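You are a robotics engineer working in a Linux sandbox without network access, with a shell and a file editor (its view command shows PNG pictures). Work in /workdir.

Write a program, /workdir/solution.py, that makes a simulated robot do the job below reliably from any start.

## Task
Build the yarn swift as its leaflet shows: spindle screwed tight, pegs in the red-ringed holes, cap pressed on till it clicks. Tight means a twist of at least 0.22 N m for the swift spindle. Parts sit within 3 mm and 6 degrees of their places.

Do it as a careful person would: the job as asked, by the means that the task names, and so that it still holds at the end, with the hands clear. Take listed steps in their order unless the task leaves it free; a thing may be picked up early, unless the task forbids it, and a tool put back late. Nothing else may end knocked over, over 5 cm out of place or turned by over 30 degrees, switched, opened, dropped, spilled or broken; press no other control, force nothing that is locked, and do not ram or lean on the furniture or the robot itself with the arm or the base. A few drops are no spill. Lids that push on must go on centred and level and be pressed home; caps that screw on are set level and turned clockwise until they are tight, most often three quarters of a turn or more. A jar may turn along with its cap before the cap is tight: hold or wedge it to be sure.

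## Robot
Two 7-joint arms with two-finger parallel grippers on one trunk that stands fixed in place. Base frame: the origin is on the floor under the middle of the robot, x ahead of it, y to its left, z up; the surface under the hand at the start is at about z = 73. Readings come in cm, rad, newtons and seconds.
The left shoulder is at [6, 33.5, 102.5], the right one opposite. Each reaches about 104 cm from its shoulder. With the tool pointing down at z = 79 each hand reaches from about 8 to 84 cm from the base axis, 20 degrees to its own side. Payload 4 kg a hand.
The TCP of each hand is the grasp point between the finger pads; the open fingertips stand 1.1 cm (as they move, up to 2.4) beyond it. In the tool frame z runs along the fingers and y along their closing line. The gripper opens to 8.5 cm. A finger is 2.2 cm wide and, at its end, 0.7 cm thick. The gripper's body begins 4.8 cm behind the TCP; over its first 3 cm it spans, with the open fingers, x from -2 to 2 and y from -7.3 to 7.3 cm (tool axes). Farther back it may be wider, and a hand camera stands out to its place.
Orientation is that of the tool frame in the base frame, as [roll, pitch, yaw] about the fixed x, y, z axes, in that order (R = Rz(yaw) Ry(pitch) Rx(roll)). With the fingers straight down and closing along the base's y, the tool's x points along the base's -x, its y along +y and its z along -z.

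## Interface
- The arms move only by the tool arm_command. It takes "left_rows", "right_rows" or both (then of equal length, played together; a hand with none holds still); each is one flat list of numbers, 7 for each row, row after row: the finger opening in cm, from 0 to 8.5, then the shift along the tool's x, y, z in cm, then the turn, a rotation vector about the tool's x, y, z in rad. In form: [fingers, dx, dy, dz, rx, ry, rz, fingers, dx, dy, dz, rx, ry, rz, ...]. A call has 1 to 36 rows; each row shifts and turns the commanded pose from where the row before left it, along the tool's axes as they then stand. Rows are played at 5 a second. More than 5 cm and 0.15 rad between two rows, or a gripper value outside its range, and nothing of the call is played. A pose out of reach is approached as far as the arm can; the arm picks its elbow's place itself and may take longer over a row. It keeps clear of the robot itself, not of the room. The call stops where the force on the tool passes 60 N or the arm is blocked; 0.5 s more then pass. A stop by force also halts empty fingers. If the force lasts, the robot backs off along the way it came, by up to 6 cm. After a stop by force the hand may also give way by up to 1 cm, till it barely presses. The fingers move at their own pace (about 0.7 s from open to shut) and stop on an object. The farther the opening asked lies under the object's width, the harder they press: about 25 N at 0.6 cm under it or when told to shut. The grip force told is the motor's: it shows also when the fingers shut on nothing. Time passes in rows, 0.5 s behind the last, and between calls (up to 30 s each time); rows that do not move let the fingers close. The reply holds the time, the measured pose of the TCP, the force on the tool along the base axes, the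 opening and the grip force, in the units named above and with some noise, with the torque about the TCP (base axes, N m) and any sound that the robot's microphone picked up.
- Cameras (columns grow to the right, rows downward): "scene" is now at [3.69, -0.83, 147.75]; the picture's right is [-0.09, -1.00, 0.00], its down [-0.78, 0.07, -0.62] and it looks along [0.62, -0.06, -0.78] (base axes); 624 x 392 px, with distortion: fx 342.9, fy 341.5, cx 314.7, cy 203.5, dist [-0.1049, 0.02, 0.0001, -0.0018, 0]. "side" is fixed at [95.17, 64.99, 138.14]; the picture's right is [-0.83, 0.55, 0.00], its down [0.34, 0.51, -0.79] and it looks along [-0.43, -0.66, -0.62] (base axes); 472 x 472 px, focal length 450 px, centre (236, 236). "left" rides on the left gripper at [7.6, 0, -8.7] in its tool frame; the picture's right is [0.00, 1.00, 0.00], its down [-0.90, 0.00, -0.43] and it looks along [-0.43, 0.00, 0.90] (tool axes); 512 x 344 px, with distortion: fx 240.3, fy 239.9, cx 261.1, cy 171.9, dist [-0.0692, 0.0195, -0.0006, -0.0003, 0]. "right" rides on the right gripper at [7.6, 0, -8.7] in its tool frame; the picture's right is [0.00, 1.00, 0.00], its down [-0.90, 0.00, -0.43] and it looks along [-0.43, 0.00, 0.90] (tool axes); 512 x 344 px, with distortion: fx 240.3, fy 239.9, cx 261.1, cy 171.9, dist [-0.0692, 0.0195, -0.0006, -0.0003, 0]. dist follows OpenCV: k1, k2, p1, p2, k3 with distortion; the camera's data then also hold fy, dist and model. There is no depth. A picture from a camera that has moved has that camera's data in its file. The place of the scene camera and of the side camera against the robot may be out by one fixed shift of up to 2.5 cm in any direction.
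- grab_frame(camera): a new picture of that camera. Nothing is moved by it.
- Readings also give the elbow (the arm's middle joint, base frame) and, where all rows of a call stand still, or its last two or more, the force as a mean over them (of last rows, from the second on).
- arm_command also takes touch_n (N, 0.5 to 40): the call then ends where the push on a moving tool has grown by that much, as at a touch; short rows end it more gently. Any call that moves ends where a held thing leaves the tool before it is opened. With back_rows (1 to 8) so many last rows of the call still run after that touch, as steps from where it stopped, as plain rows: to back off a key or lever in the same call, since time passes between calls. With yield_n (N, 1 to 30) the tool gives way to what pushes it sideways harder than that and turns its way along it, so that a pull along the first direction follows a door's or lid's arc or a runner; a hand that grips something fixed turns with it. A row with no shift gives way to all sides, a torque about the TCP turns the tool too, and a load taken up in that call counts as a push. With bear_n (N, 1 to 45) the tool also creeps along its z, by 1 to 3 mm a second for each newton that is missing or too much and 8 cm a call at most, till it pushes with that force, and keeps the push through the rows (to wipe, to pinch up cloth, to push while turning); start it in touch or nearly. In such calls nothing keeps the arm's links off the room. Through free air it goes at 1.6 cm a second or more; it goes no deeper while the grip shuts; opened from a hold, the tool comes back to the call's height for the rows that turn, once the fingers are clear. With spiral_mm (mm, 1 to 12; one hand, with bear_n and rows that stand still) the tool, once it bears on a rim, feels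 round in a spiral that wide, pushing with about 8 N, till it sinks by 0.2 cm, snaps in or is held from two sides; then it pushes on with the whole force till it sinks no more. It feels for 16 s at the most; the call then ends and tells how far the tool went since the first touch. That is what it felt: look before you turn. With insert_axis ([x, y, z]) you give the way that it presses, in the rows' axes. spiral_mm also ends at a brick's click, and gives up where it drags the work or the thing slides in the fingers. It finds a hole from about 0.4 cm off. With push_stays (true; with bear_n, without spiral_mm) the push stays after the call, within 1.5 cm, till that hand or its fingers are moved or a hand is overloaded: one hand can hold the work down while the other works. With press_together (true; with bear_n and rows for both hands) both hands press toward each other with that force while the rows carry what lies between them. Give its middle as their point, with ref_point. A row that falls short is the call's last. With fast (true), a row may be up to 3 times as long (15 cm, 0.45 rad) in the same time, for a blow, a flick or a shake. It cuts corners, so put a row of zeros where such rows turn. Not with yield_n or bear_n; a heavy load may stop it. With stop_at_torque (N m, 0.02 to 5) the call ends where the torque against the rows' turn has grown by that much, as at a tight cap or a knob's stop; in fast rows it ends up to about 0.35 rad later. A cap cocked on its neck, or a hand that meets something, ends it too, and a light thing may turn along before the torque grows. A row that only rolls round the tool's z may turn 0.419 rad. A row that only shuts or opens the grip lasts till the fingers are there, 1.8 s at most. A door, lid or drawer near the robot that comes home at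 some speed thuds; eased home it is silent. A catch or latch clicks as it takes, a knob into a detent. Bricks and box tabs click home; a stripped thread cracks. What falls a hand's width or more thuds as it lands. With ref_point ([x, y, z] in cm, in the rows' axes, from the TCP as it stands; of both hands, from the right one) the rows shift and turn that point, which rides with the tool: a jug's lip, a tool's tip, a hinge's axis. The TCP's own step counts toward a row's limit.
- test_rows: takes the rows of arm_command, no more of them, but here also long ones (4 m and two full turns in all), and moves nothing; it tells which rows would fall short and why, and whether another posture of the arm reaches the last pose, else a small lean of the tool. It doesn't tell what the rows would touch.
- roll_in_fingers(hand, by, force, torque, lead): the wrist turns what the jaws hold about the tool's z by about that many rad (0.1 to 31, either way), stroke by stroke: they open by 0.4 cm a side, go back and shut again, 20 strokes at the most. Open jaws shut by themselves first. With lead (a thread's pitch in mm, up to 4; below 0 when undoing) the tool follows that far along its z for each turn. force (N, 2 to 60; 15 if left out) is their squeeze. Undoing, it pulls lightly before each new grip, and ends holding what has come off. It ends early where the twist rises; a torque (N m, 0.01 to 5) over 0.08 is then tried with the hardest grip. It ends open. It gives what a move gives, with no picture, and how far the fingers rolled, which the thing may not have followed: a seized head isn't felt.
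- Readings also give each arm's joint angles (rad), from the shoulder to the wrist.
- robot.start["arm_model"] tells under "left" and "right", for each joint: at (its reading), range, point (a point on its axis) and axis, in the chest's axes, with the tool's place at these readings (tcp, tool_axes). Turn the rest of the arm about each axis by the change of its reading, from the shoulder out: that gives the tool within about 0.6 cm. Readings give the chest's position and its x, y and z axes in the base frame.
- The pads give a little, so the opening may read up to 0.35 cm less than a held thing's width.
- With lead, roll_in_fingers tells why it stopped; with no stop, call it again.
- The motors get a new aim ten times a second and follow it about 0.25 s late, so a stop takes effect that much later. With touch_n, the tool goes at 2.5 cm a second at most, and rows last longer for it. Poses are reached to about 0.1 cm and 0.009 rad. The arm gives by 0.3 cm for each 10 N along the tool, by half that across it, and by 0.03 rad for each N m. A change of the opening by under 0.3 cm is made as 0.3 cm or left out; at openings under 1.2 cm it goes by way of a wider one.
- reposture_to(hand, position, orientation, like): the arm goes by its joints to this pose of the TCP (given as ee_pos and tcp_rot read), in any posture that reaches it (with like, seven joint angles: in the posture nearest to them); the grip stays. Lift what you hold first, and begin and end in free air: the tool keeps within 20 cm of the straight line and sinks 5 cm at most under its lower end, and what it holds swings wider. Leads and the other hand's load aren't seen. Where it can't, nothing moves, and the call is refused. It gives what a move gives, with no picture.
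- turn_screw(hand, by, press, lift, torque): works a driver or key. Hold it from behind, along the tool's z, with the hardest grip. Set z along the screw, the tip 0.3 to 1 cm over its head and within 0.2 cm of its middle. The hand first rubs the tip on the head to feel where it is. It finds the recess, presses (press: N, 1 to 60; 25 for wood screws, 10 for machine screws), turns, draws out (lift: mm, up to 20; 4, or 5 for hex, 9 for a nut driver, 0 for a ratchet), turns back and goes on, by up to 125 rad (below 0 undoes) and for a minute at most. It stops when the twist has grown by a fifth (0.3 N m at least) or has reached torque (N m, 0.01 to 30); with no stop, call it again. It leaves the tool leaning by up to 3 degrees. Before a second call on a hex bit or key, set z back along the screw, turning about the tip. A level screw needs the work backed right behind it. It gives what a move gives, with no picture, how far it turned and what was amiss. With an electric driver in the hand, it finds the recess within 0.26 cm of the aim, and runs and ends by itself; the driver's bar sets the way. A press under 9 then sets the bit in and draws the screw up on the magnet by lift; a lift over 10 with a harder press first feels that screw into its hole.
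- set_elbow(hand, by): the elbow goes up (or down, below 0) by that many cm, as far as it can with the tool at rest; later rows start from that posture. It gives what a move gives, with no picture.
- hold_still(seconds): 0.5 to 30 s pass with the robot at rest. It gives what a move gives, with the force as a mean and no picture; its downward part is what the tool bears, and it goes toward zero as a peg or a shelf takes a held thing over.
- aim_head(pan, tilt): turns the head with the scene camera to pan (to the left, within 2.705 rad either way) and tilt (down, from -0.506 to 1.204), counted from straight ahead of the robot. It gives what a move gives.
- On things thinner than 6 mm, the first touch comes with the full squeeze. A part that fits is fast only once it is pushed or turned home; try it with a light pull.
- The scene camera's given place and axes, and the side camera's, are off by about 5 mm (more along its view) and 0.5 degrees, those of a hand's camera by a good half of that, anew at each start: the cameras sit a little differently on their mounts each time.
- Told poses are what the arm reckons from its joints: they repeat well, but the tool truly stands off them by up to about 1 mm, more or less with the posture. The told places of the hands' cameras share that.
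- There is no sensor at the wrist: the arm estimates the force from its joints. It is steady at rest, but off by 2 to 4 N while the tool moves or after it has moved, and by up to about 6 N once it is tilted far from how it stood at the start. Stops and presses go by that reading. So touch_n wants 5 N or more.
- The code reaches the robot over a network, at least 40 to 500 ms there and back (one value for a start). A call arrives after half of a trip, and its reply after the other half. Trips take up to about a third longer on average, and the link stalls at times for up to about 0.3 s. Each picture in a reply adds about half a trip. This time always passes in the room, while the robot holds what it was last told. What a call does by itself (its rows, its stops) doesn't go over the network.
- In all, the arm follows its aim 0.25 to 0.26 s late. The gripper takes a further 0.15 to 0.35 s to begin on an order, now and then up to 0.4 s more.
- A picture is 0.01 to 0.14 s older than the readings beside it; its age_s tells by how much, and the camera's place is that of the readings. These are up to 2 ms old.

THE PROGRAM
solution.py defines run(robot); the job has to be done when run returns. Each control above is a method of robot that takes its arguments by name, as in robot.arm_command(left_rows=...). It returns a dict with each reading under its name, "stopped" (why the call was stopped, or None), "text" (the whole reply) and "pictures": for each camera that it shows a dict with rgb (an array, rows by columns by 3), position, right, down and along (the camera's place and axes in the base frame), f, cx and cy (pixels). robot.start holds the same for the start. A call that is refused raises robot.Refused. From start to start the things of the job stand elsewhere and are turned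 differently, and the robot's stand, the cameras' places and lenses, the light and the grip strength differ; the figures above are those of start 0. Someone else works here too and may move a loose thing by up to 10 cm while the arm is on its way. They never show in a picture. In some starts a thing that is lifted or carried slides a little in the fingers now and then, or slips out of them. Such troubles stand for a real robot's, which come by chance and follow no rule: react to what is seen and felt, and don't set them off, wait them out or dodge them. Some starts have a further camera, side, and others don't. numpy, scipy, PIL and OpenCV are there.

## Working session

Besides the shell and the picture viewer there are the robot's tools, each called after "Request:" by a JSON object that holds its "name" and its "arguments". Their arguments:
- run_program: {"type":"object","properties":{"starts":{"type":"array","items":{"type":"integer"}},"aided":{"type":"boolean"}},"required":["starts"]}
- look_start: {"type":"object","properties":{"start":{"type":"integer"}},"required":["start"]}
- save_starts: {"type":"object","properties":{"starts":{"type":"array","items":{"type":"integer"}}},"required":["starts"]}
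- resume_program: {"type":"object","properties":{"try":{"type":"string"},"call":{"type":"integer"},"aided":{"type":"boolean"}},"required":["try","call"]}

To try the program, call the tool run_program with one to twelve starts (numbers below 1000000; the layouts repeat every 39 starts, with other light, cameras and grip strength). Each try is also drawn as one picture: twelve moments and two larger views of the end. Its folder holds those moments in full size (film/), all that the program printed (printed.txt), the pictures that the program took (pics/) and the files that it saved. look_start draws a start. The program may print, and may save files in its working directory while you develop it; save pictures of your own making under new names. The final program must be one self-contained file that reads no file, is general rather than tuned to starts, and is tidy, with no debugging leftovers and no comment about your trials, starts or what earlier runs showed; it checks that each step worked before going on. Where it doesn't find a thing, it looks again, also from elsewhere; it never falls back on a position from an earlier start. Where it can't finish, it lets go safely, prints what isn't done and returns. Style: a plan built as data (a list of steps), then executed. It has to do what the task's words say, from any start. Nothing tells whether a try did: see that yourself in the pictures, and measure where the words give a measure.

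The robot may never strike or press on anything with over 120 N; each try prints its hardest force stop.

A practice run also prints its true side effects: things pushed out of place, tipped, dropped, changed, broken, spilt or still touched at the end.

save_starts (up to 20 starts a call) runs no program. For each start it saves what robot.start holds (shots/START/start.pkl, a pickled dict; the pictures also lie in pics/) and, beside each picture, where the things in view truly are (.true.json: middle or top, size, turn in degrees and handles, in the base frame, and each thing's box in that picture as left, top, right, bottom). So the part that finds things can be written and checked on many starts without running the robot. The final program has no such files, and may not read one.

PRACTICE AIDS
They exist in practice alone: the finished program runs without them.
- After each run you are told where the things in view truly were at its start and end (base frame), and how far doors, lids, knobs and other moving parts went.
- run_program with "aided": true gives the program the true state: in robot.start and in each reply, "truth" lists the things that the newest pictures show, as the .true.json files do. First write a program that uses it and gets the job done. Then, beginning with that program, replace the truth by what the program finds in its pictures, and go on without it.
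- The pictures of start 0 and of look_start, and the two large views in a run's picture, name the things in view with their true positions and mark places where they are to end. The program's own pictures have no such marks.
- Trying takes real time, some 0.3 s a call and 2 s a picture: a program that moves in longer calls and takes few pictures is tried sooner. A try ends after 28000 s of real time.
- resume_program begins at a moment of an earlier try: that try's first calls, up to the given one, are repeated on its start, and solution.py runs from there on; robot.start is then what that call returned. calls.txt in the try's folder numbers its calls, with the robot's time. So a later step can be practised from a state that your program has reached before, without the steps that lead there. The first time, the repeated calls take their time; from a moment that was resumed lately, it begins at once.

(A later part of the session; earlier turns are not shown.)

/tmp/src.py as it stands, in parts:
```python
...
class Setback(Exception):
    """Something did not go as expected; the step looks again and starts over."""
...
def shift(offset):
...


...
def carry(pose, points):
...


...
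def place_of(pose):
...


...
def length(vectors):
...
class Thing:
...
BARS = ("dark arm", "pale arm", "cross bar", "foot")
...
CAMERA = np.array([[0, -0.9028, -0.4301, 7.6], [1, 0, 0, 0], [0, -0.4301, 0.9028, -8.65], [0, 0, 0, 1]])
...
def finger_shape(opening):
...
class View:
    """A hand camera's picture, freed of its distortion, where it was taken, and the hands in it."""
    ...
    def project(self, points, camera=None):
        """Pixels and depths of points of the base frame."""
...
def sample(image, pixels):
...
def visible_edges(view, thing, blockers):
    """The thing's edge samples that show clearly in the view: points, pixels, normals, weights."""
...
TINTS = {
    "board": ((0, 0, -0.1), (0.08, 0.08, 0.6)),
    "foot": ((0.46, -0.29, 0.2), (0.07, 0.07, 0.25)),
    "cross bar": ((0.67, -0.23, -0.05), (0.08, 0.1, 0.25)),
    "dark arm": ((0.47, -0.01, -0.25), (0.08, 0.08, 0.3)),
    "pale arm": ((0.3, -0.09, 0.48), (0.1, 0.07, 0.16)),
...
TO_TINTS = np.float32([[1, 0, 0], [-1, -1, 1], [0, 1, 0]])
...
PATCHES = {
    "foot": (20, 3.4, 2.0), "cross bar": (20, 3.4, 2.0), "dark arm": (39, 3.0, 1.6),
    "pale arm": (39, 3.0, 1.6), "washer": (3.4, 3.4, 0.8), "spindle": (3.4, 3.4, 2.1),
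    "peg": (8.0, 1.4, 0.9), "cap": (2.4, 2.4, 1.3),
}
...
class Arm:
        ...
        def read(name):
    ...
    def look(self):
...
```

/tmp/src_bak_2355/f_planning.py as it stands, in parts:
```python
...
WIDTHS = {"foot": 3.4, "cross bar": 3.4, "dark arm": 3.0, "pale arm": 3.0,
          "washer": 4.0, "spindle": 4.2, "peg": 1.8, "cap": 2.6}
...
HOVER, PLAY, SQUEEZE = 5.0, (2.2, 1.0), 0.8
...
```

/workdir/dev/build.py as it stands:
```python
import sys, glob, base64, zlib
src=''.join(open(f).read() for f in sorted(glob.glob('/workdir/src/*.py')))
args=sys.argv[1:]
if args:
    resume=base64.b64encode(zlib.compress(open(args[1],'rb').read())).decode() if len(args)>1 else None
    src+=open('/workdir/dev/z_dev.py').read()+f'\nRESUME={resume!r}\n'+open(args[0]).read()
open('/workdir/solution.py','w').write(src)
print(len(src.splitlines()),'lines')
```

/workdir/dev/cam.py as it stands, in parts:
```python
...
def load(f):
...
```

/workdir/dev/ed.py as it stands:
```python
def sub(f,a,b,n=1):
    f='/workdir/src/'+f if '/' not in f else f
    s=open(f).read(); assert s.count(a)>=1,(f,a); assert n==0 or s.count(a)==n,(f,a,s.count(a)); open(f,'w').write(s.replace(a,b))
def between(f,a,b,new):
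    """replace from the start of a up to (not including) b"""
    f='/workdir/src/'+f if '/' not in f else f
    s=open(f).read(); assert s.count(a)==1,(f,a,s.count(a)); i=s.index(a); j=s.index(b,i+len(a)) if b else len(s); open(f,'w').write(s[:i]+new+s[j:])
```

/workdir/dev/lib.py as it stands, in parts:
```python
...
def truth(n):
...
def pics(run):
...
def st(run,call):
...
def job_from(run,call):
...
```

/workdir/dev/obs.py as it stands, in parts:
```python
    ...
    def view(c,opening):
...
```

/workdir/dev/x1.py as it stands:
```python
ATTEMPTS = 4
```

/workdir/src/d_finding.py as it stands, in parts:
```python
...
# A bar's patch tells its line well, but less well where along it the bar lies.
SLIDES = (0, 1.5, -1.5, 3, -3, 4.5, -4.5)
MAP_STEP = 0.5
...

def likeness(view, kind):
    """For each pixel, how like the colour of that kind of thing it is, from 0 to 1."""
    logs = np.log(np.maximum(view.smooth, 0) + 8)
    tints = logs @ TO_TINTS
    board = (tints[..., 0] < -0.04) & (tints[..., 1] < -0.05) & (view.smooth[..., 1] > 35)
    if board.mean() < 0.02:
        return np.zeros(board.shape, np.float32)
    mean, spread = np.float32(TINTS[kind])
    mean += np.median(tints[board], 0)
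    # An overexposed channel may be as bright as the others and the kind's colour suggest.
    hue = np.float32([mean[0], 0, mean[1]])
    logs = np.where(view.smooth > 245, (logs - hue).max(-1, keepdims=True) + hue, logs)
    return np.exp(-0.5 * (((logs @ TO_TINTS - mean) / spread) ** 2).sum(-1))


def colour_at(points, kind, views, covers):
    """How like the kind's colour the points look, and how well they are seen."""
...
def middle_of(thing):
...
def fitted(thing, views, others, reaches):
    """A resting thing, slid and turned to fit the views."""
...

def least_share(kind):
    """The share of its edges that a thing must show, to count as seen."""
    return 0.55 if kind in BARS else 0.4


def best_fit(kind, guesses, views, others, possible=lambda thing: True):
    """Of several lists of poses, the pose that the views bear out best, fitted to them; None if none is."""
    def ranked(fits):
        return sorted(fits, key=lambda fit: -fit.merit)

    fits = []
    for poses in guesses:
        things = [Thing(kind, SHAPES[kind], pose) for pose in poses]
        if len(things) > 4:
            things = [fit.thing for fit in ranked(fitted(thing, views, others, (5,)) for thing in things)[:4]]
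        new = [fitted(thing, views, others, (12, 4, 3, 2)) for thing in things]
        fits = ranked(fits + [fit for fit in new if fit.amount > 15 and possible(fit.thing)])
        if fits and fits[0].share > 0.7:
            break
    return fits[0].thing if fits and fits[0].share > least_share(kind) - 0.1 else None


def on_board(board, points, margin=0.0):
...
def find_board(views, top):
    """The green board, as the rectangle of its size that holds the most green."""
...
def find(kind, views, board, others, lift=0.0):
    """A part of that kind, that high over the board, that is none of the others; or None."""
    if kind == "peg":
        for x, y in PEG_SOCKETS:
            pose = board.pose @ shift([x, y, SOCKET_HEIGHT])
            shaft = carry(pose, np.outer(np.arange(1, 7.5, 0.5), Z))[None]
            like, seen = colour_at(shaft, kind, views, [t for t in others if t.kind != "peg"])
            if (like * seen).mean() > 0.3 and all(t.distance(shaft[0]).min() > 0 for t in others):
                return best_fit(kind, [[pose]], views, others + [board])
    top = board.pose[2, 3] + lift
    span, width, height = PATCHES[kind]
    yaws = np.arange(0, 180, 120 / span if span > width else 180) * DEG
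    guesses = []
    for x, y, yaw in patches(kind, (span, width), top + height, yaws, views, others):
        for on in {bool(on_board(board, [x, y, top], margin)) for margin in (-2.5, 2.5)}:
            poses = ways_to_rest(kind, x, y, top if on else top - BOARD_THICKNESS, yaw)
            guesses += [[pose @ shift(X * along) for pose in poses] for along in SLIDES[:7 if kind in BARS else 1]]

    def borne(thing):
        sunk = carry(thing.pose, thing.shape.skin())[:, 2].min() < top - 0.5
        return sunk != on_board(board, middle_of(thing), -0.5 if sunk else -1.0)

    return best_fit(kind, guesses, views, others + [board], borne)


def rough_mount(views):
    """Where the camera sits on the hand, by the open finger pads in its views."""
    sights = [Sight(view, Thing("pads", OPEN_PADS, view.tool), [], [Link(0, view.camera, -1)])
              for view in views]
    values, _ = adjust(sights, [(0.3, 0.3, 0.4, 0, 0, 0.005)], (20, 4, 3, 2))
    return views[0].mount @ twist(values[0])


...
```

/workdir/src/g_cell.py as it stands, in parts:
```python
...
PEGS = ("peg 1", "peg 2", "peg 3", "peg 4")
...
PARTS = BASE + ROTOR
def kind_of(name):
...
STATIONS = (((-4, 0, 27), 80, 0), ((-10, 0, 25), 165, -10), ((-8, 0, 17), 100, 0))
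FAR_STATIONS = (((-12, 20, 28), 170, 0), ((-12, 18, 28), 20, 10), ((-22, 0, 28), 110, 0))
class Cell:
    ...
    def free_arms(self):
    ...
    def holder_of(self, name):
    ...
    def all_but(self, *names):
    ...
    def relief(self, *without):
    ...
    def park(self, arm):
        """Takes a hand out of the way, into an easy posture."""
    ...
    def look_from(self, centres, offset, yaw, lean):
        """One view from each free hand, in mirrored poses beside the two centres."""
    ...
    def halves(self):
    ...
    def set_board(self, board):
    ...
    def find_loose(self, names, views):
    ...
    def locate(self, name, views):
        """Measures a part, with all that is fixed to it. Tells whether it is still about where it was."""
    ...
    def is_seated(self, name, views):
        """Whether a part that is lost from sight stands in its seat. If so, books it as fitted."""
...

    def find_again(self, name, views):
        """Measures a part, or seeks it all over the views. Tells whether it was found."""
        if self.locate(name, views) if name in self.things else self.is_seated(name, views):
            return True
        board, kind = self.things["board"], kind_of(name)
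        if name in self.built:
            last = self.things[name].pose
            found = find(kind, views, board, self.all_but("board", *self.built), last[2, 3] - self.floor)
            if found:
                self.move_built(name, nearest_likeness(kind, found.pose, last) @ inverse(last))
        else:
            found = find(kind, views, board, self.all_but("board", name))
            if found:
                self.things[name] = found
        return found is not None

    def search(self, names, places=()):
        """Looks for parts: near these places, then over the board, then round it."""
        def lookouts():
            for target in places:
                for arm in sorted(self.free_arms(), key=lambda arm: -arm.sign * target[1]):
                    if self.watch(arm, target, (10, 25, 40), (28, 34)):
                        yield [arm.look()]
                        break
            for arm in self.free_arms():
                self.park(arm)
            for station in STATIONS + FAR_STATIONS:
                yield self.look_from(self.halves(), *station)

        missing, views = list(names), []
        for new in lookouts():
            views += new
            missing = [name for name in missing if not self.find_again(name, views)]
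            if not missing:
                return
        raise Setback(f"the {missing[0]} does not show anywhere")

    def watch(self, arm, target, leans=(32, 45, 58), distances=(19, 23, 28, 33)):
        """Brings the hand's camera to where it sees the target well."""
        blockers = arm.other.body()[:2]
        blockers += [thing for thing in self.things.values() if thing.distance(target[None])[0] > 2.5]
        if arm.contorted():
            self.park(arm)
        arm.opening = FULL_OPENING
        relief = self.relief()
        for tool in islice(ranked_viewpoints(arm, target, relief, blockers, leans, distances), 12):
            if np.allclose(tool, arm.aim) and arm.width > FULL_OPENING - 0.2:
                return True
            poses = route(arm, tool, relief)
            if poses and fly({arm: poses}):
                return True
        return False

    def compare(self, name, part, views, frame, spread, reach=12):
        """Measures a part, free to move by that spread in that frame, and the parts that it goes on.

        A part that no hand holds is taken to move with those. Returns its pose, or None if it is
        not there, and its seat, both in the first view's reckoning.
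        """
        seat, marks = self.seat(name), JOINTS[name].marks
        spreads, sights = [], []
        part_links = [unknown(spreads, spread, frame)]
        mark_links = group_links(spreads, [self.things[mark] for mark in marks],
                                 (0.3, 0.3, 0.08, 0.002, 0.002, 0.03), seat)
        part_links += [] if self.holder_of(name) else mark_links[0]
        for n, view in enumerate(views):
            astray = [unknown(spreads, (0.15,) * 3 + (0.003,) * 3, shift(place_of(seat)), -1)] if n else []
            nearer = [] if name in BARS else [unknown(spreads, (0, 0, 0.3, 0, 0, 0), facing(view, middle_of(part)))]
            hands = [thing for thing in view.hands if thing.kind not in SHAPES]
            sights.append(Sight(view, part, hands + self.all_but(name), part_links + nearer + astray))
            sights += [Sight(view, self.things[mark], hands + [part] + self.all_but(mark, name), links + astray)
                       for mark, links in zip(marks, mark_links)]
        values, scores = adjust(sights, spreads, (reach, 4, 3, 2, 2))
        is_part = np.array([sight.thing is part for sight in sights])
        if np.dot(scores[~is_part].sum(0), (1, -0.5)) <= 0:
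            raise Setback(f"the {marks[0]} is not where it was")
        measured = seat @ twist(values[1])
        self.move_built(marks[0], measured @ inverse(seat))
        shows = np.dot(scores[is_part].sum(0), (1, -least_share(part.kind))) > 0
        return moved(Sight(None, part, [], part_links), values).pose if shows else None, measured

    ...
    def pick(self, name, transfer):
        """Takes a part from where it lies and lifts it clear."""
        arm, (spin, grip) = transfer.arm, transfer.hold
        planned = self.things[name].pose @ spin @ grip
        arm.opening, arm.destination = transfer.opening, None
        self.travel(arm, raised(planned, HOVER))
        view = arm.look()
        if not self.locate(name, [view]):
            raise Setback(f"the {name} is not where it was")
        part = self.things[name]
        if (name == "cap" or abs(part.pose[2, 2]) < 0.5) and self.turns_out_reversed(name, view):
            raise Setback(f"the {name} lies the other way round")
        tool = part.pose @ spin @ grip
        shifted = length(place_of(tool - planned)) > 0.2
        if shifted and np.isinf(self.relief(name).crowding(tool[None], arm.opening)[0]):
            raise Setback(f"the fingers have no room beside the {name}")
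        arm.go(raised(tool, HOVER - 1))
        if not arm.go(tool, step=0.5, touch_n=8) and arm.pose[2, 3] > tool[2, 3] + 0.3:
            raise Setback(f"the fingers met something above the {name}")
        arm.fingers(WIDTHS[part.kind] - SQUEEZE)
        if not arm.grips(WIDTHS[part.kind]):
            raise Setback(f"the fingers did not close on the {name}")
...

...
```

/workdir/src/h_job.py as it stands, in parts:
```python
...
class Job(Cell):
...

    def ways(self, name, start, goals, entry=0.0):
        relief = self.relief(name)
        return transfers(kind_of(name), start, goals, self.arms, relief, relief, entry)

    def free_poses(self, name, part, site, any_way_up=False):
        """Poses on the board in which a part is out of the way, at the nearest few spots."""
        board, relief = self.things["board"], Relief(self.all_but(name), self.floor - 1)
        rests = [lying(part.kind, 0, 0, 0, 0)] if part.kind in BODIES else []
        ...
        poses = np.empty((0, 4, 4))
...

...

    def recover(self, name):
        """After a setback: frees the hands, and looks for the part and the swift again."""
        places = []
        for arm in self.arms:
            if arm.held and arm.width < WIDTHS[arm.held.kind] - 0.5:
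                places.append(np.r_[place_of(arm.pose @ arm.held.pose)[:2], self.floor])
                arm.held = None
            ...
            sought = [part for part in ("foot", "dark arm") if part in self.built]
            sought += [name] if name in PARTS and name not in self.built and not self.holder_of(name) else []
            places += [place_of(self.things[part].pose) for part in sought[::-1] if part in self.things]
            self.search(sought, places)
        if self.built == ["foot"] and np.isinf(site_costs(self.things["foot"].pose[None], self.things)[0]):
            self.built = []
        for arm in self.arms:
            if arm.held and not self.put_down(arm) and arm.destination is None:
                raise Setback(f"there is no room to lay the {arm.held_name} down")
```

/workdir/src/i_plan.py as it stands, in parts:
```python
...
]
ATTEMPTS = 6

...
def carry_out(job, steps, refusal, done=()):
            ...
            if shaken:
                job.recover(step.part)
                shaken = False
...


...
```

```bash
cd /workdir && cat > /tmp/e8.py <<'EOF'
exec(open('/workdir/dev/ed.py').read())
sub('d_finding.py', 'def likeness(view, kind):', '@lru_cache(64)\ndef likeness(view, kind):')
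sub('d_finding.py', 'SLIDES = (0, 1.5, -1.5, 3, -3, 4.5, -4.5)', 'SLIDES = sorted(np.arange(-7, 8) * 1.5, key=abs)')
between('d_finding.py', 'def least_share(kind):', 'def best_fit(', '''def least_share(kind):
    """The share of its edges that a thing must show, to count as seen. A bar's long ones prove little."""
    return 0.62 if kind in BARS else 0.36


''')
sub('d_finding.py', 'fits[0].share > least_share(kind) - 0.1 else', 'fits[0].share > least_share(kind) - 0.04 else')
between('d_finding.py', '            guesses += [[pose @ shift(X * along)', 'def rough_mount(', '''            slides = [along for along in SLIDES if abs(along) < (0.3 * span if kind in BARS else 1)]
            guesses += [[pose @ shift(X * along) for pose in poses] for along in slides]

    def possible(thing):
        """Whether it has the right colour, and lies at the height of what is under it."""
        skin, middle = carry(thing.pose, thing.shape.skin()), middle_of(thing)
        like, seen = colour_at((0.7 * skin + 0.3 * middle)[None], kind, views, others)
        sunk = skin[:, 2].min() < top - 0.5
        return (seen.mean() > 0.25 and (like * seen).sum() > 0.15 * seen.sum()
                and sunk != on_board(board, middle, -0.5 if sunk else -1.0))

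    return best_fit(kind, guesses, views, others + [board], possible)


''')
sub('g_cell.py', "(1, -least_share(part.kind))) > 0", "(1, -0.55 if name in BARS else -0.4)) > 0")
between('g_cell.py', '    def find_again(self, name, views):', '        board, kind = self.things["board"], kind_of(name)', '''    def in_view(self, name, views):
        """Whether much of a part would show in the views, if it were where it is booked."""
        part, others = self.things[name], self.all_but(name)
        return sum(visible_edges(view, part, view.hands + others)[3].sum() for view in views) > 30

    def find_again(self, name, views):
        """Measures a part or, if it has left its place, seeks it all over the views. Tells whether it was found."""
        if name in self.things and not self.in_view(name, views):
            return False
        if self.locate(name, views) if name in self.things else self.is_seated(name, views):
            return True
''')
EOF
python3 /tmp/e8.py && cat > dev/survey_test.py <<'EOF'
exec(open('/workdir/dev/lib.py').read())
from multiprocessing import Pool
cv2.setNumThreads(1)
runs={}
for d in sorted(glob.glob('/workdir/runs/01[3-9]_*')+glob.glob('/workdir/runs/0[2-9]*_*')):
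    if os.path.exists(d+'/pics.pkl') and glob.glob(d+'/state_*.pkl'):
        calls=sorted(int(f.split('_')[-1][:-4]) for f in glob.glob(d+'/state_*.pkl'))
        if st(os.path.basename(d),calls[0])['number']==1: runs[int(d.split('start')[1])]=os.path.basename(d),calls[0]
def one(n):
    run,call=runs[n]; cell,S=job_from(run,call); views=[]
    for p in pics(run):
        if p['call']>call: break
        v=View(p,S['arms'][p['cam']=='right']['mount'],[]); v.hands=[Thing('fingers',finger_shape(8.5),v.tool)]; views.append(v)
    t=time.time(); cell.things={}; cell.set_board(find_board(views,cell.floor))
    cell.find_loose(BARS+PEGS+('washer','spindle','cap'),views); t=time.time()-t
    T=truth(n); s=f'{n:3d} {t:4.1f}s'
    for name in BARS+('peg 1','washer','spindle','cap'):
        if name not in cell.things: s+=f'  {name[:4]} MISSING'; continue
        th=cell.things[name]; d=min([length((middle_of(th)-(middle_of(u) if name!='spindle' else place_of(u.pose)))[:2]) for u in T if u.kind==th.kind]+[99])
        f=fitted(th,views,cell.all_but(name),(2,)); skin=carry(th.pose,th.shape.skin())
        like,seen=colour_at((0.7*skin+0.3*middle_of(th))[None],th.kind,views,cell.all_but('board',name))
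        s+=f'  {name[:4]} {d:.1f}{"!" if d>0.9 else " "}{f.share:.2f} {(like*seen).sum()/seen.sum():.2f}'
    return s+('' if all(p in cell.things for p in PEGS) else ' PEGS MISSING')
sel=[int(a) for a in sys.argv[1:]] or sorted(runs)
with Pool(min(os.cpu_count(),6)) as pool: print('\n'.join(pool.map(one,sel,1)))
EOF
nproc; OMP_NUM_THREADS=1 OPENBLAS_NUM_THREADS=1 python3 dev/survey_test.py
```

```text
2
  0  8.6s  dark 0.1 0.80 0.70  pale 0.1 0.78 0.80  cros 0.2 0.87 0.85  foot 0.2 0.81 0.71  peg  0.1 0.77 0.71  wash 0.1 0.78 0.86  spin 0.2 0.64 0.55  cap 0.1 0.73 0.76
  1  9.3s  dark 0.1 0.90 0.70  pale 0.1 0.85 0.79  cros 0.1 0.94 0.72  foot 0.1 0.85 0.72  peg  0.1 0.81 0.72  wash 0.1 0.84 0.91  spin 0.1 0.60 0.52  cap 0.1 0.84 0.69
  2  9.7s  dark 0.1 0.89 0.66  pale 0.1 0.86 0.80  cros 0.1 0.91 0.80  foot 0.1 0.88 0.72  peg  0.1 0.84 0.71  wash 0.0 0.83 0.82  spin 0.0 0.77 0.44  cap 0.1 0.87 0.64
  3 11.0s  dark 0.0 0.79 0.71  pale 0.0 0.80 0.75  cros 0.1 0.86 0.79  foot 0.1 0.85 0.64  peg  0.1 0.82 0.70  wash 0.1 0.77 0.93  spin 0.1 0.75 0.42  cap 0.1 0.81 0.63
  4  8.1s  dark 0.1 0.78 0.66  pale 0.1 0.79 0.74  cros 0.1 0.87 0.64  foot 0.0 0.82 0.72  peg  0.1 0.73 0.70  wash 0.1 0.75 0.83  spin 0.1 0.54 0.56  cap 0.1 0.78 0.64
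  5  9.4s  dark 0.1 0.84 0.71  pale 0.1 0.80 0.82  cros 0.1 0.92 0.49  foot 0.0 0.88 0.69  peg  0.2 0.78 0.70  wash 0.1 0.78 0.95  spin 0.1 0.58 0.57  cap 0.2 0.81 0.71
  6 10.0s  dark 0.1 0.87 0.71  pale 0.1 0.85 0.80  cros 0.1 0.92 0.74  foot 0.1 0.88 0.70  peg  0.1 0.86 0.69  wash 0.1 0.80 0.93  spin 0.2 0.72 0.53  cap 0.0 0.85 0.82
  7 10.7s  dark 0.1 0.77 0.67  pale 0.1 0.88 0.71  cros 0.1 0.85 0.81  foot 0.2 0.85 0.72  peg  0.1 0.80 0.73  wash 0.1 0.76 0.77  spin 0.2 0.56 0.52  cap 0.1 0.86 0.63
  8  8.2s  dark 0.1 0.85 0.69  pale 0.1 0.89 0.74  cros 0.2 0.88 0.86  foot 0.1 0.86 0.72  peg  0.0 0.82 0.75  wash 0.1 0.79 0.89  spin 0.2 0.68 0.53  cap 0.1 0.90 0.72
  9  9.9s  dark 0.1 0.86 0.67  pale 0.1 0.79 0.81  cros 0.1 0.91 0.86  foot 0.1 0.87 0.71  peg  0.2 0.79 0.70  wash 0.2 0.84 0.94  spin 0.1 0.81 0.45  cap 0.2 0.84 0.77
 10  9.6s  dark 0.1 0.88 0.74  pale 0.1 0.89 0.79  cros 0.1 0.93 0.70  foot 0.1 0.89 0.75  peg  0.1 0.88 0.66  wash 0.1 0.80 0.85  spin 0.2 0.66 0.43  cap 0.1 0.91 0.74
 11  9.7s  dark 0.1 0.85 0.69  pale 0.1 0.85 0.79  cros 0.1 0.89 0.81  foot 0.1 0.92 0.82  peg  0.1 0.83 0.71  wash 0.1 0.80 0.84  spin 1.6!0.67 0.50  cap 0.1 0.87 0.64
 12 11.0s  dark 0.1 0.89 0.69  pale 0.1 0.89 0.76  cros 0.0 0.91 0.78  foot 0.0 0.91 0.63  peg  0.1 0.86 0.73  wash 0.0 0.80 0.90  spin 0.0 0.66 0.48  cap 0.1 0.89 0.70
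 13 10.1s  dark 0.1 0.83 0.67  pale 0.1 0.85 0.78  cros 0.1 0.88 0.89  foot 0.1 0.87 0.80  peg  0.1 0.82 0.71  wash 0.2 0.79 0.87  spin 0.2 0.65 0.58  cap 0.1 0.87 0.71
 14 13.1s  dark 0.1 0.83 0.71  pale 0.1 0.79 0.75  cros 0.1 0.89 0.60  foot 0.1 0.88 0.67  peg  0.1 0.78 0.69  wash 0.1 0.77 0.87  spin 0.1 0.69 0.46  cap 0.1 0.86 0.74
 15 11.0s  dark 0.0 0.86 0.69  pale 0.1 0.80 0.78  cros 0.1 0.93 0.86  foot 0.1 0.90 0.79  peg  0.1 0.81 0.71  wash 0.1 0.80 0.95  spin 0.1 0.67 0.59  cap 0.1 0.82 0.65
 16  9.5s  dark 0.1 0.84 0.63  pale 0.1 0.82 0.77  cros 0.1 0.89 0.79  foot 0.1 0.84 0.48  peg  0.2 0.80 0.70  wash 0.1 0.76 0.74  spin 0.2 0.61 0.59  cap 0.2 0.82 0.83
 17 11.3s  dark 0.1 0.82 0.70  pale 0.1 0.85 0.79  cros 0.1 0.88 0.81  foot 0.1 0.83 0.74  peg  0.1 0.83 0.73  wash 0.2 0.78 0.93  spin 0.2 0.71 0.52  cap 0.2 0.87 0.65
 18  8.4s  dark 0.1 0.81 0.68  pale 0.1 0.87 0.77  cros 0.1 0.90 0.76  foot 0.2 0.88 0.71  peg  0.1 0.85 0.73  wash 0.1 0.78 0.90  spin 0.1 0.64 0.51  cap 0.1 0.92 0.66
 19  9.8s  dark 0.0 0.85 0.71  pale 0.1 0.79 0.83  cros 0.1 0.90 0.87  foot 0.2 0.79 0.80  peg  0.1 0.86 0.72  wash 0.0 0.81 0.93  spin 0.1 0.72 0.53  cap 0.2 0.80 0.60
 20 10.1s  dark 0.1 0.87 0.72  pale 0.1 0.83 0.81  cros 0.1 0.92 0.84  foot 0.1 0.85 0.77  peg  0.2 0.84 0.71  wash 0.1 0.82 0.91  spin 0.1 0.77 0.49  cap 0.2 0.86 0.78
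 21 10.6s  dark 0.1 0.82 0.72  pale 0.2 0.87 0.79  cros 0.2 0.86 0.66  foot 0.1 0.90 0.64  peg  0.2 0.84 0.71  wash 0.1 0.77 0.83  spin 0.2 0.64 0.61  cap 0.2 0.87 0.74
 22  9.6s  dark 0.0 0.87 0.67  pale 0.1 0.84 0.67  cros 0.1 0.91 0.78  foot 0.1 0.89 0.60  peg  0.1 0.82 0.66  wash 0.1 0.81 0.80  spin 0.1 0.72 0.41  cap 0.1 0.81 0.65
 23  9.9s  dark 0.1 0.78 0.72  pale 0.1 0.88 0.64  cros 0.1 0.86 0.88  foot 0.1 0.85 0.74  peg  0.2 0.80 0.75  wash 0.0 0.77 0.81  spin 0.0 0.62 0.59  cap 0.1 0.91 0.74
 24 10.0s  dark 0.1 0.88 0.74  pale 0.0 0.84 0.77  cros 0.1 0.91 0.87  foot 0.1 0.91 0.72  peg  0.1 0.78 0.71  wash 0.0 0.84 0.83  spin 0.1 0.60 0.55  cap 0.1 0.83 0.59
 25  8.6s  dark 0.1 0.76 0.73  pale 0.1 0.79 0.81  cros 0.1 0.86 0.80  foot 0.1 0.78 0.78  peg  0.1 0.81 0.71  wash 0.1 0.76 0.89  spin 0.2 0.75 0.52  cap 0.0 0.83 0.74
 26  8.5s  dark 0.1 0.86 0.70  pale 0.1 0.81 0.76  cros 0.2 0.92 0.78  foot 0.1 0.83 0.41  peg  0.1 0.85 0.61  wash 0.2 0.82 0.76  spin 0.1 0.64 0.51  cap 0.1 0.89 0.78
 29  9.9s  dark 0.1 0.89 0.69  pale 0.1 0.89 0.68  cros 0.1 0.93 0.80  foot 0.1 0.89 0.68  peg  0.1 0.85 0.64  wash 0.1 0.84 0.88  spin 0.1 0.65 0.52  cap 0.0 0.93 0.56
 30  8.6s  dark 0.1 0.89 0.65  pale 0.1 0.90 0.72  cros 0.1 0.92 0.80  foot 0.1 0.90 0.68  peg  0.1 0.84 0.71  wash 0.1 0.82 0.80  spin 0.2 0.64 0.53  cap 0.1 0.91 0.25
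```

Request:
{"name": "save_starts", "arguments": {"starts": [100,101,102,103,104,105,106,107,108,109,110,111,112,113,114,115,116,117,118,119]}}

```text
shots/100: start.pkl, pics/000_scene.true.json, pics/000_right.true.json, pics/000_left.true.json, pics/000_side.true.json
shots/101: start.pkl, pics/000_scene.true.json, pics/000_right.true.json, pics/000_left.true.json, pics/000_side.true.json
shots/102: start.pkl, pics/000_scene.true.json, pics/000_right.true.json, pics/000_left.true.json, pics/000_side.true.json
shots/103: start.pkl, pics/000_scene.true.json, pics/000_right.true.json, pics/000_left.true.json, pics/000_side.true.json
shots/104: start.pkl, pics/000_scene.true.json, pics/000_right.true.json, pics/000_left.true.json, pics/000_side.true.json
shots/105: start.pkl, pics/000_scene.true.json, pics/000_right.true.json, pics/000_left.true.json, pics/000_side.true.json
shots/106: start.pkl, pics/000_scene.true.json, pics/000_right.true.json, pics/000_left.true.json, pics/000_side.true.json
shots/107: start.pkl, pics/000_scene.true.json, pics/000_right.true.json, pics/000_left.true.json, pics/000_side.true.json
shots/108: start.pkl, pics/000_scene.true.json, pics/000_right.true.json, pics/000_left.true.json, pics/000_side.true.json
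shots/109: start.pkl, pics/000_scene.true.json, pics/000_right.true.json, pics/000_left.true.json, pics/000_side.true.json
shots/110: start.pkl, pics/000_scene.true.json, pics/000_right.true.json, pics/000_left.true.json, pics/000_side.true.json
shots/111: start.pkl, pics/000_scene.true.json, pics/000_right.true.json, pics/000_left.true.json, pics/000_side.true.json
shots/112: start.pkl, pics/000_scene.true.json, pics/000_right.true.json, pics/000_left.true.json, pics/000_side.true.json
shots/113: start.pkl, pics/000_scene.true.json, pics/000_right.true.json, pics/000_left.true.json, pics/000_side.true.json
shots/114: start.pkl, pics/000_scene.true.json, pics/000_right.true.json, pics/000_left.true.json, pics/000_side.true.json
shots/115: start.pkl, pics/000_scene.true.json, pics/000_right.true.json, pics/000_left.true.json, pics/000_side.true.json
shots/116: start.pkl, pics/000_scene.true.json, pics/000_right.true.json, pics/000_left.true.json, pics/000_side.true.json
shots/117: start.pkl, pics/000_scene.true.json, pics/000_right.true.json, pics/000_left.true.json, pics/000_side.true.json
shots/118: start.pkl, pics/000_scene.true.json, pics/000_right.true.json, pics/000_left.true.json, pics/000_side.true.json
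shots/119: start.pkl, pics/000_scene.true.json, pics/000_right.true.json, pics/000_left.true.json, pics/000_side.true.json
```

Request:
{"name": "save_starts", "arguments": {"starts": [120,121,122,123,124,125,126,127,128,129,130,131,132,133,134,135,136,137,138,139]}}

```text
shots/120: start.pkl, pics/000_scene.true.json, pics/000_right.true.json, pics/000_left.true.json, pics/000_side.true.json
shots/121: start.pkl, pics/000_scene.true.json, pics/000_right.true.json, pics/000_left.true.json, pics/000_side.true.json
shots/122: start.pkl, pics/000_scene.true.json, pics/000_right.true.json, pics/000_left.true.json, pics/000_side.true.json
shots/123: start.pkl, pics/000_scene.true.json, pics/000_right.true.json, pics/000_left.true.json, pics/000_side.true.json
shots/124: start.pkl, pics/000_scene.true.json, pics/000_right.true.json, pics/000_left.true.json, pics/000_side.true.json
shots/125: start.pkl, pics/000_scene.true.json, pics/000_right.true.json, pics/000_left.true.json, pics/000_side.true.json
shots/126: start.pkl, pics/000_scene.true.json, pics/000_right.true.json, pics/000_left.true.json, pics/000_side.true.json
shots/127: start.pkl, pics/000_scene.true.json, pics/000_right.true.json, pics/000_left.true.json, pics/000_side.true.json
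shots/128: start.pkl, pics/000_scene.true.json, pics/000_right.true.json, pics/000_left.true.json, pics/000_side.true.json
shots/129: start.pkl, pics/000_scene.true.json, pics/000_right.true.json, pics/000_left.true.json, pics/000_side.true.json
shots/130: start.pkl, pics/000_scene.true.json, pics/000_right.true.json, pics/000_left.true.json, pics/000_side.true.json
shots/131: start.pkl, pics/000_scene.true.json, pics/000_right.true.json, pics/000_left.true.json, pics/000_side.true.json
shots/132: start.pkl, pics/000_scene.true.json, pics/000_right.true.json, pics/000_left.true.json, pics/000_side.true.json
shots/133: start.pkl, pics/000_scene.true.json, pics/000_right.true.json, pics/000_left.true.json, pics/000_side.true.json
shots/134: start.pkl, pics/000_scene.true.json, pics/000_right.true.json, pics/000_left.true.json, pics/000_side.true.json
shots/135: start.pkl, pics/000_scene.true.json, pics/000_right.true.json, pics/000_left.true.json, pics/000_side.true.json
shots/136: start.pkl, pics/000_scene.true.json, pics/000_right.true.json, pics/000_left.true.json, pics/000_side.true.json
shots/137: start.pkl, pics/000_scene.true.json, pics/000_right.true.json, pics/000_left.true.json, pics/000_side.true.json
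shots/138: start.pkl, pics/000_scene.true.json, pics/000_right.true.json, pics/000_left.true.json, pics/000_side.true.json
shots/139: start.pkl, pics/000_scene.true.json, pics/000_right.true.json, pics/000_left.true.json, pics/000_side.true.json
```

```bash
cd /workdir && cat > dev/colours2.py <<'EOF'
exec(open('/workdir/dev/lib.py').read())
out=[]; ims=[]
for n in range(100,140):
    S=pickle.load(open(f'/workdir/shots/{n}/start.pkl','rb'))
    T=[t for t in truth(n) if t.kind in BARS+('washer','cap','peg')]
    for cam in ('left','right'):
        v=View(S['pictures'][cam],CAMERA,[]); v.hands=[Thing('fingers',finger_shape(8.5),v.tool)]
        ims.append((v.image[v.inside].mean(),n,cam,cv2.resize(S['pictures'][cam]['rgb'][:,:,::-1],(384,258))))
        for th in T:
            skin=carry(th.pose,th.shape.skin())
            like,seen=colour_at((0.7*skin+0.3*middle_of(th))[None],th.kind,[v],[o for o in T if o is not th])
            if seen.mean()>0.5: out.append((n,cam,th.kind,(like*seen).sum()/seen.sum(),seen.mean()))
for k in PATCHES:
    o=[x for x in out if x[2]==k]
    if o: print(k,len(o),'likeness pct',np.percentile([x[3] for x in o],[0,5,25,50,90]).round(2),[(x[0],x[1],round(float(x[3]),2)) for x in sorted(o,key=lambda x:x[3])[:4]])
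EOF
python3 dev/colours2.py; cmp <(python3 -c "
import json;print([(t['name'],t['centre']) for t in json.load(open('shots/104/pics/000_scene.true.json'))['things']])") <(python3 -c "
import json;print([(t['name'],t['centre']) for t in json.load(open('shots/26/pics/000_scene.true.json'))['things']])")
```

```text
foot 73 likeness pct [0.37 0.42 0.56 0.66 0.82] [(122, 'left', 0.37), (130, 'right', 0.39), (137, 'right', 0.39), (119, 'left', 0.4)]
cross bar 44 likeness pct [0.4  0.53 0.69 0.79 0.89] [(120, 'left', 0.4), (109, 'right', 0.4), (109, 'left', 0.52), (110, 'left', 0.58)]
dark arm 39 likeness pct [0.28 0.45 0.54 0.66 0.77] [(108, 'right', 0.28), (135, 'right', 0.44), (130, 'left', 0.45), (138, 'left', 0.46)]
pale arm 65 likeness pct [0.18 0.46 0.65 0.73 0.84] [(122, 'right', 0.18), (122, 'left', 0.23), (102, 'right', 0.41), (119, 'left', 0.45)]
washer 34 likeness pct [0.44 0.57 0.78 0.85 0.94] [(119, 'left', 0.44), (122, 'left', 0.53), (102, 'left', 0.59), (120, 'left', 0.62)]
peg 227 likeness pct [0.21 0.34 0.48 0.59 0.73] [(139, 'right', 0.21), (108, 'right', 0.24), (127, 'right', 0.27), (106, 'left', 0.28)]
cap 62 likeness pct [0.35 0.39 0.53 0.6  0.72] [(118, 'right', 0.35), (133, 'right', 0.36), (139, 'left', 0.37), (137, 'right', 0.39)]
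/dev/fd/63 /dev/fd/62 differ: byte 69, line 1
```

```bash
cd /workdir && cat > /tmp/v.py <<'EOF'
exec(open('/workdir/dev/lib.py').read())
ims=[]
for n,cam,k in ((122,'right','pale arm'),(122,'left','pale arm'),(108,'right','dark arm'),(139,'right','peg')):
    S=pickle.load(open(f'/workdir/shots/{n}/start.pkl','rb')); v=View(S['pictures'][cam],CAMERA,[]); v.hands=[Thing('fingers',finger_shape(8.5),v.tool)]
    th=[t for t in truth(n) if t.kind==k][0]; skin=carry(th.pose,th.shape.skin()); px,_=v.project(0.7*skin+0.3*middle_of(th))
    c=sample(v.smooth,px[None])[0]; c=c[c.sum(1)>0]
    logs=np.log(v.smooth.clip(0)+8); t=logs@TO_TINTS; board=(t[...,0]<-0.04)&(t[...,1]<-0.05)&(v.smooth[...,1]>35)
    print(n,cam,k,np.median(c,0),np.median(v.smooth[board],0),board.mean(),np.log(np.median(c,0)+8)@TO_TINTS-np.median(t[board],0),TINTS[k])
    im=v.image[:,:,::-1].clip(0,255).astype(np.uint8); ims.append(np.hstack([im,np.dstack([(likeness(v,k)*255).astype(np.uint8)]*2+[board.astype(np.uint8)*90])]))
cv2.imwrite('/tmp/m.png',cv2.resize(np.vstack([np.hstack(ims[:2]),np.hstack(ims[2:])]),None,fx=0.7,fy=0.7))
EOF
python3 /tmp/v.py
```

```text
122 right pale arm [244.205 223.136 169.171] [121.665 134.236 100.834] 0.22360881379962194 [0.18  0.    0.486] ((0.3, -0.09, 0.48), (0.1, 0.07, 0.16))
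122 left pale arm [222.666 208.452 158.773] [113.909 128.659  98.6  ] 0.40251358695652173 [ 0.178 -0.016  0.46 ] ((0.3, -0.09, 0.48), (0.1, 0.07, 0.16))
108 right dark arm [111.635  77.146  55.778] [105.664 128.937 102.831] 0.18659912570888468 [ 0.528 -0.079 -0.475] ((0.47, -0.01, -0.25), (0.08, 0.08, 0.3))
139 right peg [60.277 49.913 38.476] [109.104 129.453 102.761] 0.21138547574039068 [ 0.325 -0.005 -0.864] ((0.71, -0.32, -0.35), (0.09, 0.11, 0.4))
```

View /tmp/m.png

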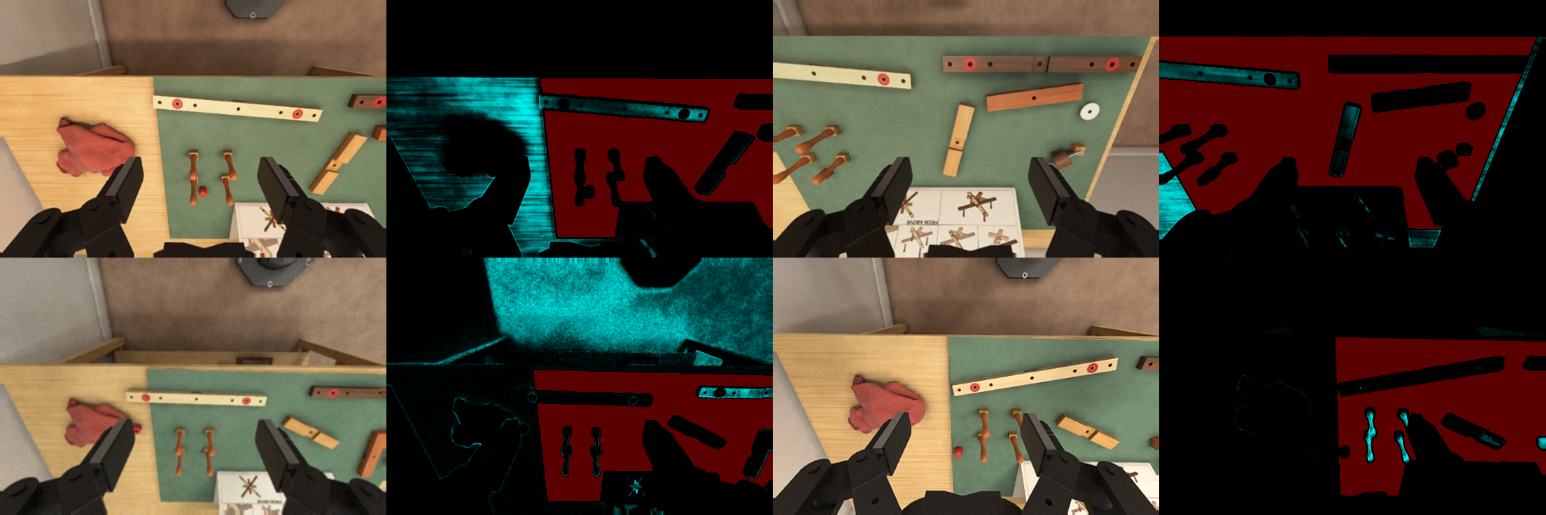

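```bash
cd /workdir && sed -i 's/view.smooth > 245/view.smooth > 205/' src/d_finding.py && sed -i 's/^BARS = .*/BARS = ("dark arm", "pale arm", "foot", "cross bar")/' src/b_kit.py && grep -n "BARS\[" src/*.py; cat > dev/colours2.py <<'EOF'
exec(open('/workdir/dev/lib.py').read())
out=[]; ims=[]
for n in list(range(100,140))+list(range(39)):
    if not os.path.exists(f'/workdir/shots/{n}/start.pkl'): continue
    S=pickle.load(open(f'/workdir/shots/{n}/start.pkl','rb'))
    T=[t for t in truth(n) if t.kind in BARS+('washer','cap','peg')]
    for cam in ('left','right'):
        v=View(S['pictures'][cam],CAMERA,[]); v.hands=[Thing('fingers',finger_shape(8.5),v.tool)]
        for th in T:
            skin=carry(th.pose,th.shape.skin())
            for k in BARS if th.kind in BARS else (th.kind,):
                like,seen=colour_at((0.7*skin+0.3*middle_of(th))[None],k,[v],[o for o in T if o is not th])
                if seen.mean()>0.5: out.append((n,cam,(th.kind,k),(like*seen).sum()/seen.sum(),seen.mean()))
for k in sorted({x[2] for x in out}):
    o=[x for x in out if x[2]==k]
    if k[0]==k[1] or max(x[3] for x in o)>0.1: print(k,len(o),'likeness pct',np.percentile([x[3] for x in o],[0,5,50,95,100]).round(2),[(x[0],x[1],round(float(x[3]),2)) for x in sorted(o,key=lambda x:x[3]*(1 if k[0]==k[1] else -1))[:3]])
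EOF
python3 dev/colours2.py
```

```text
('cap', 'cap') 122 likeness pct [0.1  0.43 0.59 0.74 0.79] [(4, 'left', 0.1), (17, 'left', 0.31), (118, 'right', 0.35)]
('cross bar', 'cross bar') 86 likeness pct [0.4  0.54 0.79 0.9  0.93] [(120, 'left', 0.4), (109, 'right', 0.4), (29, 'right', 0.45)]
('cross bar', 'foot') 86 likeness pct [0.   0.   0.01 0.02 0.2 ] [(135, 'right', 0.2), (16, 'left', 0.04), (119, 'left', 0.03)]
('dark arm', 'dark arm') 78 likeness pct [0.28 0.44 0.64 0.79 0.82] [(108, 'right', 0.28), (9, 'right', 0.36), (13, 'left', 0.38)]
('foot', 'cross bar') 145 likeness pct [0.01 0.02 0.24 0.41 0.46] [(12, 'left', 0.46), (21, 'left', 0.44), (119, 'left', 0.42)]
('foot', 'foot') 145 likeness pct [0.16 0.43 0.68 0.83 0.87] [(16, 'left', 0.16), (26, 'left', 0.32), (121, 'left', 0.37)]
('foot', 'pale arm') 145 likeness pct [0.   0.   0.   0.03 0.2 ] [(16, 'left', 0.2), (26, 'left', 0.16), (122, 'left', 0.06)]
('pale arm', 'dark arm') 133 likeness pct [0.01 0.02 0.03 0.07 0.14] [(135, 'right', 0.14), (26, 'left', 0.09), (119, 'left', 0.09)]
('pale arm', 'foot') 133 likeness pct [0.   0.   0.07 0.18 0.27] [(135, 'right', 0.27), (135, 'left', 0.24), (10, 'left', 0.23)]
('pale arm', 'pale arm') 133 likeness pct [0.46 0.55 0.75 0.87 0.9 ] [(102, 'right', 0.46), (31, 'left', 0.46), (16, 'right', 0.47)]
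('peg', 'peg') 429 likeness pct [0.21 0.35 0.58 0.75 0.85] [(139, 'right', 0.21), (108, 'right', 0.24), (37, 'right', 0.26)]
('washer', 'washer') 65 likeness pct [0.61 0.75 0.9  0.96 0.96] [(7, 'left', 0.61), (120, 'left', 0.63), (10, 'left', 0.66)]
```

```bash
cd /workdir && cat > /tmp/e9.py <<'EOF'
exec(open('/workdir/dev/ed.py').read())
between('d_finding.py', '    def possible(thing):', '    return best_fit(kind, guesses, views, others + [board], possible)', '''    def possible(thing):
        """Whether it lies at the height of what is under it, and has this colour, not that of its twin in size."""
        skin, middle = carry(thing.pose, thing.shape.skin()), middle_of(thing)
        sunk, likes = skin[:, 2].min() < top - 0.5, {}
        for twin in (other for other in PATCHES if PATCHES[other] == PATCHES[kind]):
            like, seen = colour_at((0.7 * skin + 0.3 * middle)[None], twin, views, others)
            likes[twin] = (like * seen).mean() / max(seen.mean(), 0.4)
        return likes[kind] >= max(0.15, *likes.values()) and sunk != on_board(board, middle, -0.5 if sunk else -1.0)

''')
sub('f_planning.py', '''def transfers(kind, start, goals, arms, relief, goal_relief, entry=0.0):
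    """For each goal, the cheapest way to take the part from the start and set it there."""''',
'''def transfers(kind, start, goals, arm_costs, relief, entry):
    """For each goal, the cheapest way to take the part from the start and set it there."""''')
sub('f_planning.py', '    for arm in arms:\n        tries', '    for arm, arm_cost in arm_costs.items():\n        tries')
sub('f_planning.py', '''on_part[g], goal_relief,
                                       WIDTHS[kind] + PLAY[1], entry + 2)''', '''on_part[g], relief,
                                       WIDTHS[kind] + PLAY[1], entry + 2)''')
sub('f_planning.py', 'total = (grip_costs[g] + pick', 'total = (arm_cost + grip_costs[g] + pick')
between('h_job.py', '    def ways(self, name', '    def free_poses(', '''    def ways(self, name, start, goals, entry=0.0):
        """How to take a part to each goal, rather with the hand that has failed less with it."""
        failed = np.array([self.failures[name, arm] for arm in self.arms])
        arm_costs = dict(zip(self.arms, np.minimum(failed - failed.min(), 3)))
        return transfers(kind_of(name), start, goals, arm_costs, self.relief(name), entry)

''')
sub('g_cell.py', '''        self.built = []
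        self.floor''', '''        self.built = []
        self.last_pick, self.failures = (None, None), Counter()
        self.floor''')
sub('g_cell.py', '''        arm.opening, arm.destination = transfer.opening, None
''', '''        arm.opening, arm.destination, self.last_pick = transfer.opening, None, (name, arm)
''')
sub('h_job.py', '''            sought += [name] if name in PARTS and name not in self.built and not self.holder_of(name) else []
''', '''            sought += [part for part in PARTS if part not in self.built and not self.holder_of(part)
                       and (part in (name, self.last_pick[0]) or part not in self.things)]
''')
sub('h_job.py', '''        places = []
        for arm in self.arms:
            if arm.held and''', '''        places = []
        self.failures[self.last_pick] += 1
        for arm in self.arms:
            if arm.held and''')
sub('h_job.py', 'looks for the part and the swift again', 'looks again for the swift and for the parts that are in doubt')
sub('i_plan.py', 'ATTEMPTS = 6', 'ATTEMPTS = 10')
EOF
python3 /tmp/e9.py && echo "ATTEMPTS = 7" > dev/x1.py && OMP_NUM_THREADS=1 OPENBLAS_NUM_THREADS=1 python3 dev/survey_test.py 0 16 21 26 30 12 && grep -n "transfers(\|\.ways(" dev/*.py
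```

```text
  0  8.2s  dark 0.1 0.80 0.70  pale 0.1 0.78 0.79  foot 0.2 0.81 0.70  cros 0.2 0.87 0.86  peg  0.1 0.77 0.71  wash 0.1 0.78 0.93  spin 0.2 0.64 0.55  cap 0.1 0.73 0.76
 16  9.4s  dark 0.1 0.84 0.63  pale 0.1 0.82 0.83  foot 0.1 0.84 0.57  cros 0.1 0.89 0.84  peg  0.2 0.80 0.69  wash 0.1 0.76 0.86  spin 0.2 0.61 0.59  cap 0.2 0.82 0.84
 21  9.7s  dark 0.1 0.82 0.72  pale 0.2 0.87 0.82  foot 0.1 0.90 0.60  cros 0.2 0.86 0.66  peg  0.2 0.84 0.71  wash 0.1 0.77 0.87  spin 0.2 0.64 0.61  cap 0.2 0.87 0.77
 26  8.5s  dark 0.1 0.86 0.70  pale 0.1 0.81 0.83  foot 0.1 0.83 0.53  cros 0.2 0.92 0.84  peg  0.1 0.85 0.62  wash 0.2 0.82 0.88  spin 0.1 0.64 0.51  cap 0.1 0.88 0.79
 30  8.5s  dark 0.1 0.89 0.65  pale 0.1 0.90 0.79  foot 0.1 0.90 0.67  cros 0.1 0.92 0.81  peg  0.1 0.84 0.70  wash 0.1 0.82 0.95  spin 0.2 0.64 0.53  cap 0.1 0.91 0.25
 12 11.1s  dark 0.1 0.89 0.69  pale 0.1 0.89 0.82  foot 0.0 0.91 0.58  cros 0.0 0.91 0.78  peg  0.1 0.86 0.73  wash 0.0 0.80 0.90  spin 0.0 0.66 0.48  cap 0.1 0.89 0.71
```

```bash
cd /workdir && cat > /tmp/e10.py <<'EOF'
exec(open('/workdir/dev/ed.py').read())
between('g_cell.py', '    def search(self, names, places=()):', '    def watch(', '''    def search(self, names, places=()):
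        """Looks for parts: near these places and where they were last, then over the board, then round it."""
        def near(target):
            arms = sorted(self.free_arms(), key=lambda arm: -arm.sign * target[1])
            return list(islice((arm.look() for arm in arms if self.watch(arm, target, (10, 25, 40), (28, 34))), 1))

        def lookouts():
            yield from map(near, places)
            for name in names[::-1]:
                if name in missing and name in self.things:
                    yield near(place_of(self.things[name].pose))
            for arm in self.free_arms():
                self.park(arm)
            for station in STATIONS + FAR_STATIONS:
                yield self.look_from(self.halves(), *station)

        missing, views = list(names), []
        for new in filter(None, lookouts()):
            views += new
            missing = [name for name in missing if not self.find_again(name, views)]
            if not missing:
                return
        raise Setback(f"the {missing[0]} does not show anywhere")

''')
sub('h_job.py', '''            places += [place_of(self.things[part].pose) for part in sought[::-1] if part in self.things]
''', '')
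sub('h_job.py', 'def recover(self, name):', 'def recover(self, name, doubt_all):')
sub('h_job.py', 'and (part in (name, self.last_pick[0]) or', 'and (doubt_all or part in (name, self.last_pick[0]) or')
sub('i_plan.py', 'job.recover(step.part)', 'job.recover(step.part, doubt_all=setbacks[step] % 3 == 0)')
EOF
python3 /tmp/e10.py && sed -n '/def recover/,$p' src/h_job.py && python3 dev/build.py dev/x1.py
```

```text
    def recover(self, name, doubt_all):
        """After a setback: frees the hands, and looks again for the swift and for the parts that are in doubt."""
        places = []
        self.failures[self.last_pick] += 1
        for arm in self.arms:
            if arm.held and arm.width < WIDTHS[arm.held.kind] - 0.5:
                places.append(np.r_[place_of(arm.pose @ arm.held.pose)[:2], self.floor])
                arm.held = None
            if arm.held is None and arm.width < FULL_OPENING - 1:
                arm.fingers(arm.width + 1.5)
            if arm.pose[2, 3] < self.floor + 22:
                arm.go(raised(arm.aim, 5.0), step=1.2)
        if "board" in self.things:
            sought = [part for part in ("foot", "dark arm") if part in self.built]
            sought += [part for part in PARTS if part not in self.built and not self.holder_of(part)
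                       and (doubt_all or part in (name, self.last_pick[0]) or part not in self.things)]
            self.search(sought, places)
        if self.built == ["foot"] and np.isinf(site_costs(self.things["foot"].pose[None], self.things)[0]):
            self.built = []
        for arm in self.arms:
            if arm.held and not self.put_down(arm) and arm.destination is None:
                raise Setback(f"there is no room to lay the {arm.held_name} down")
2129 lines
```

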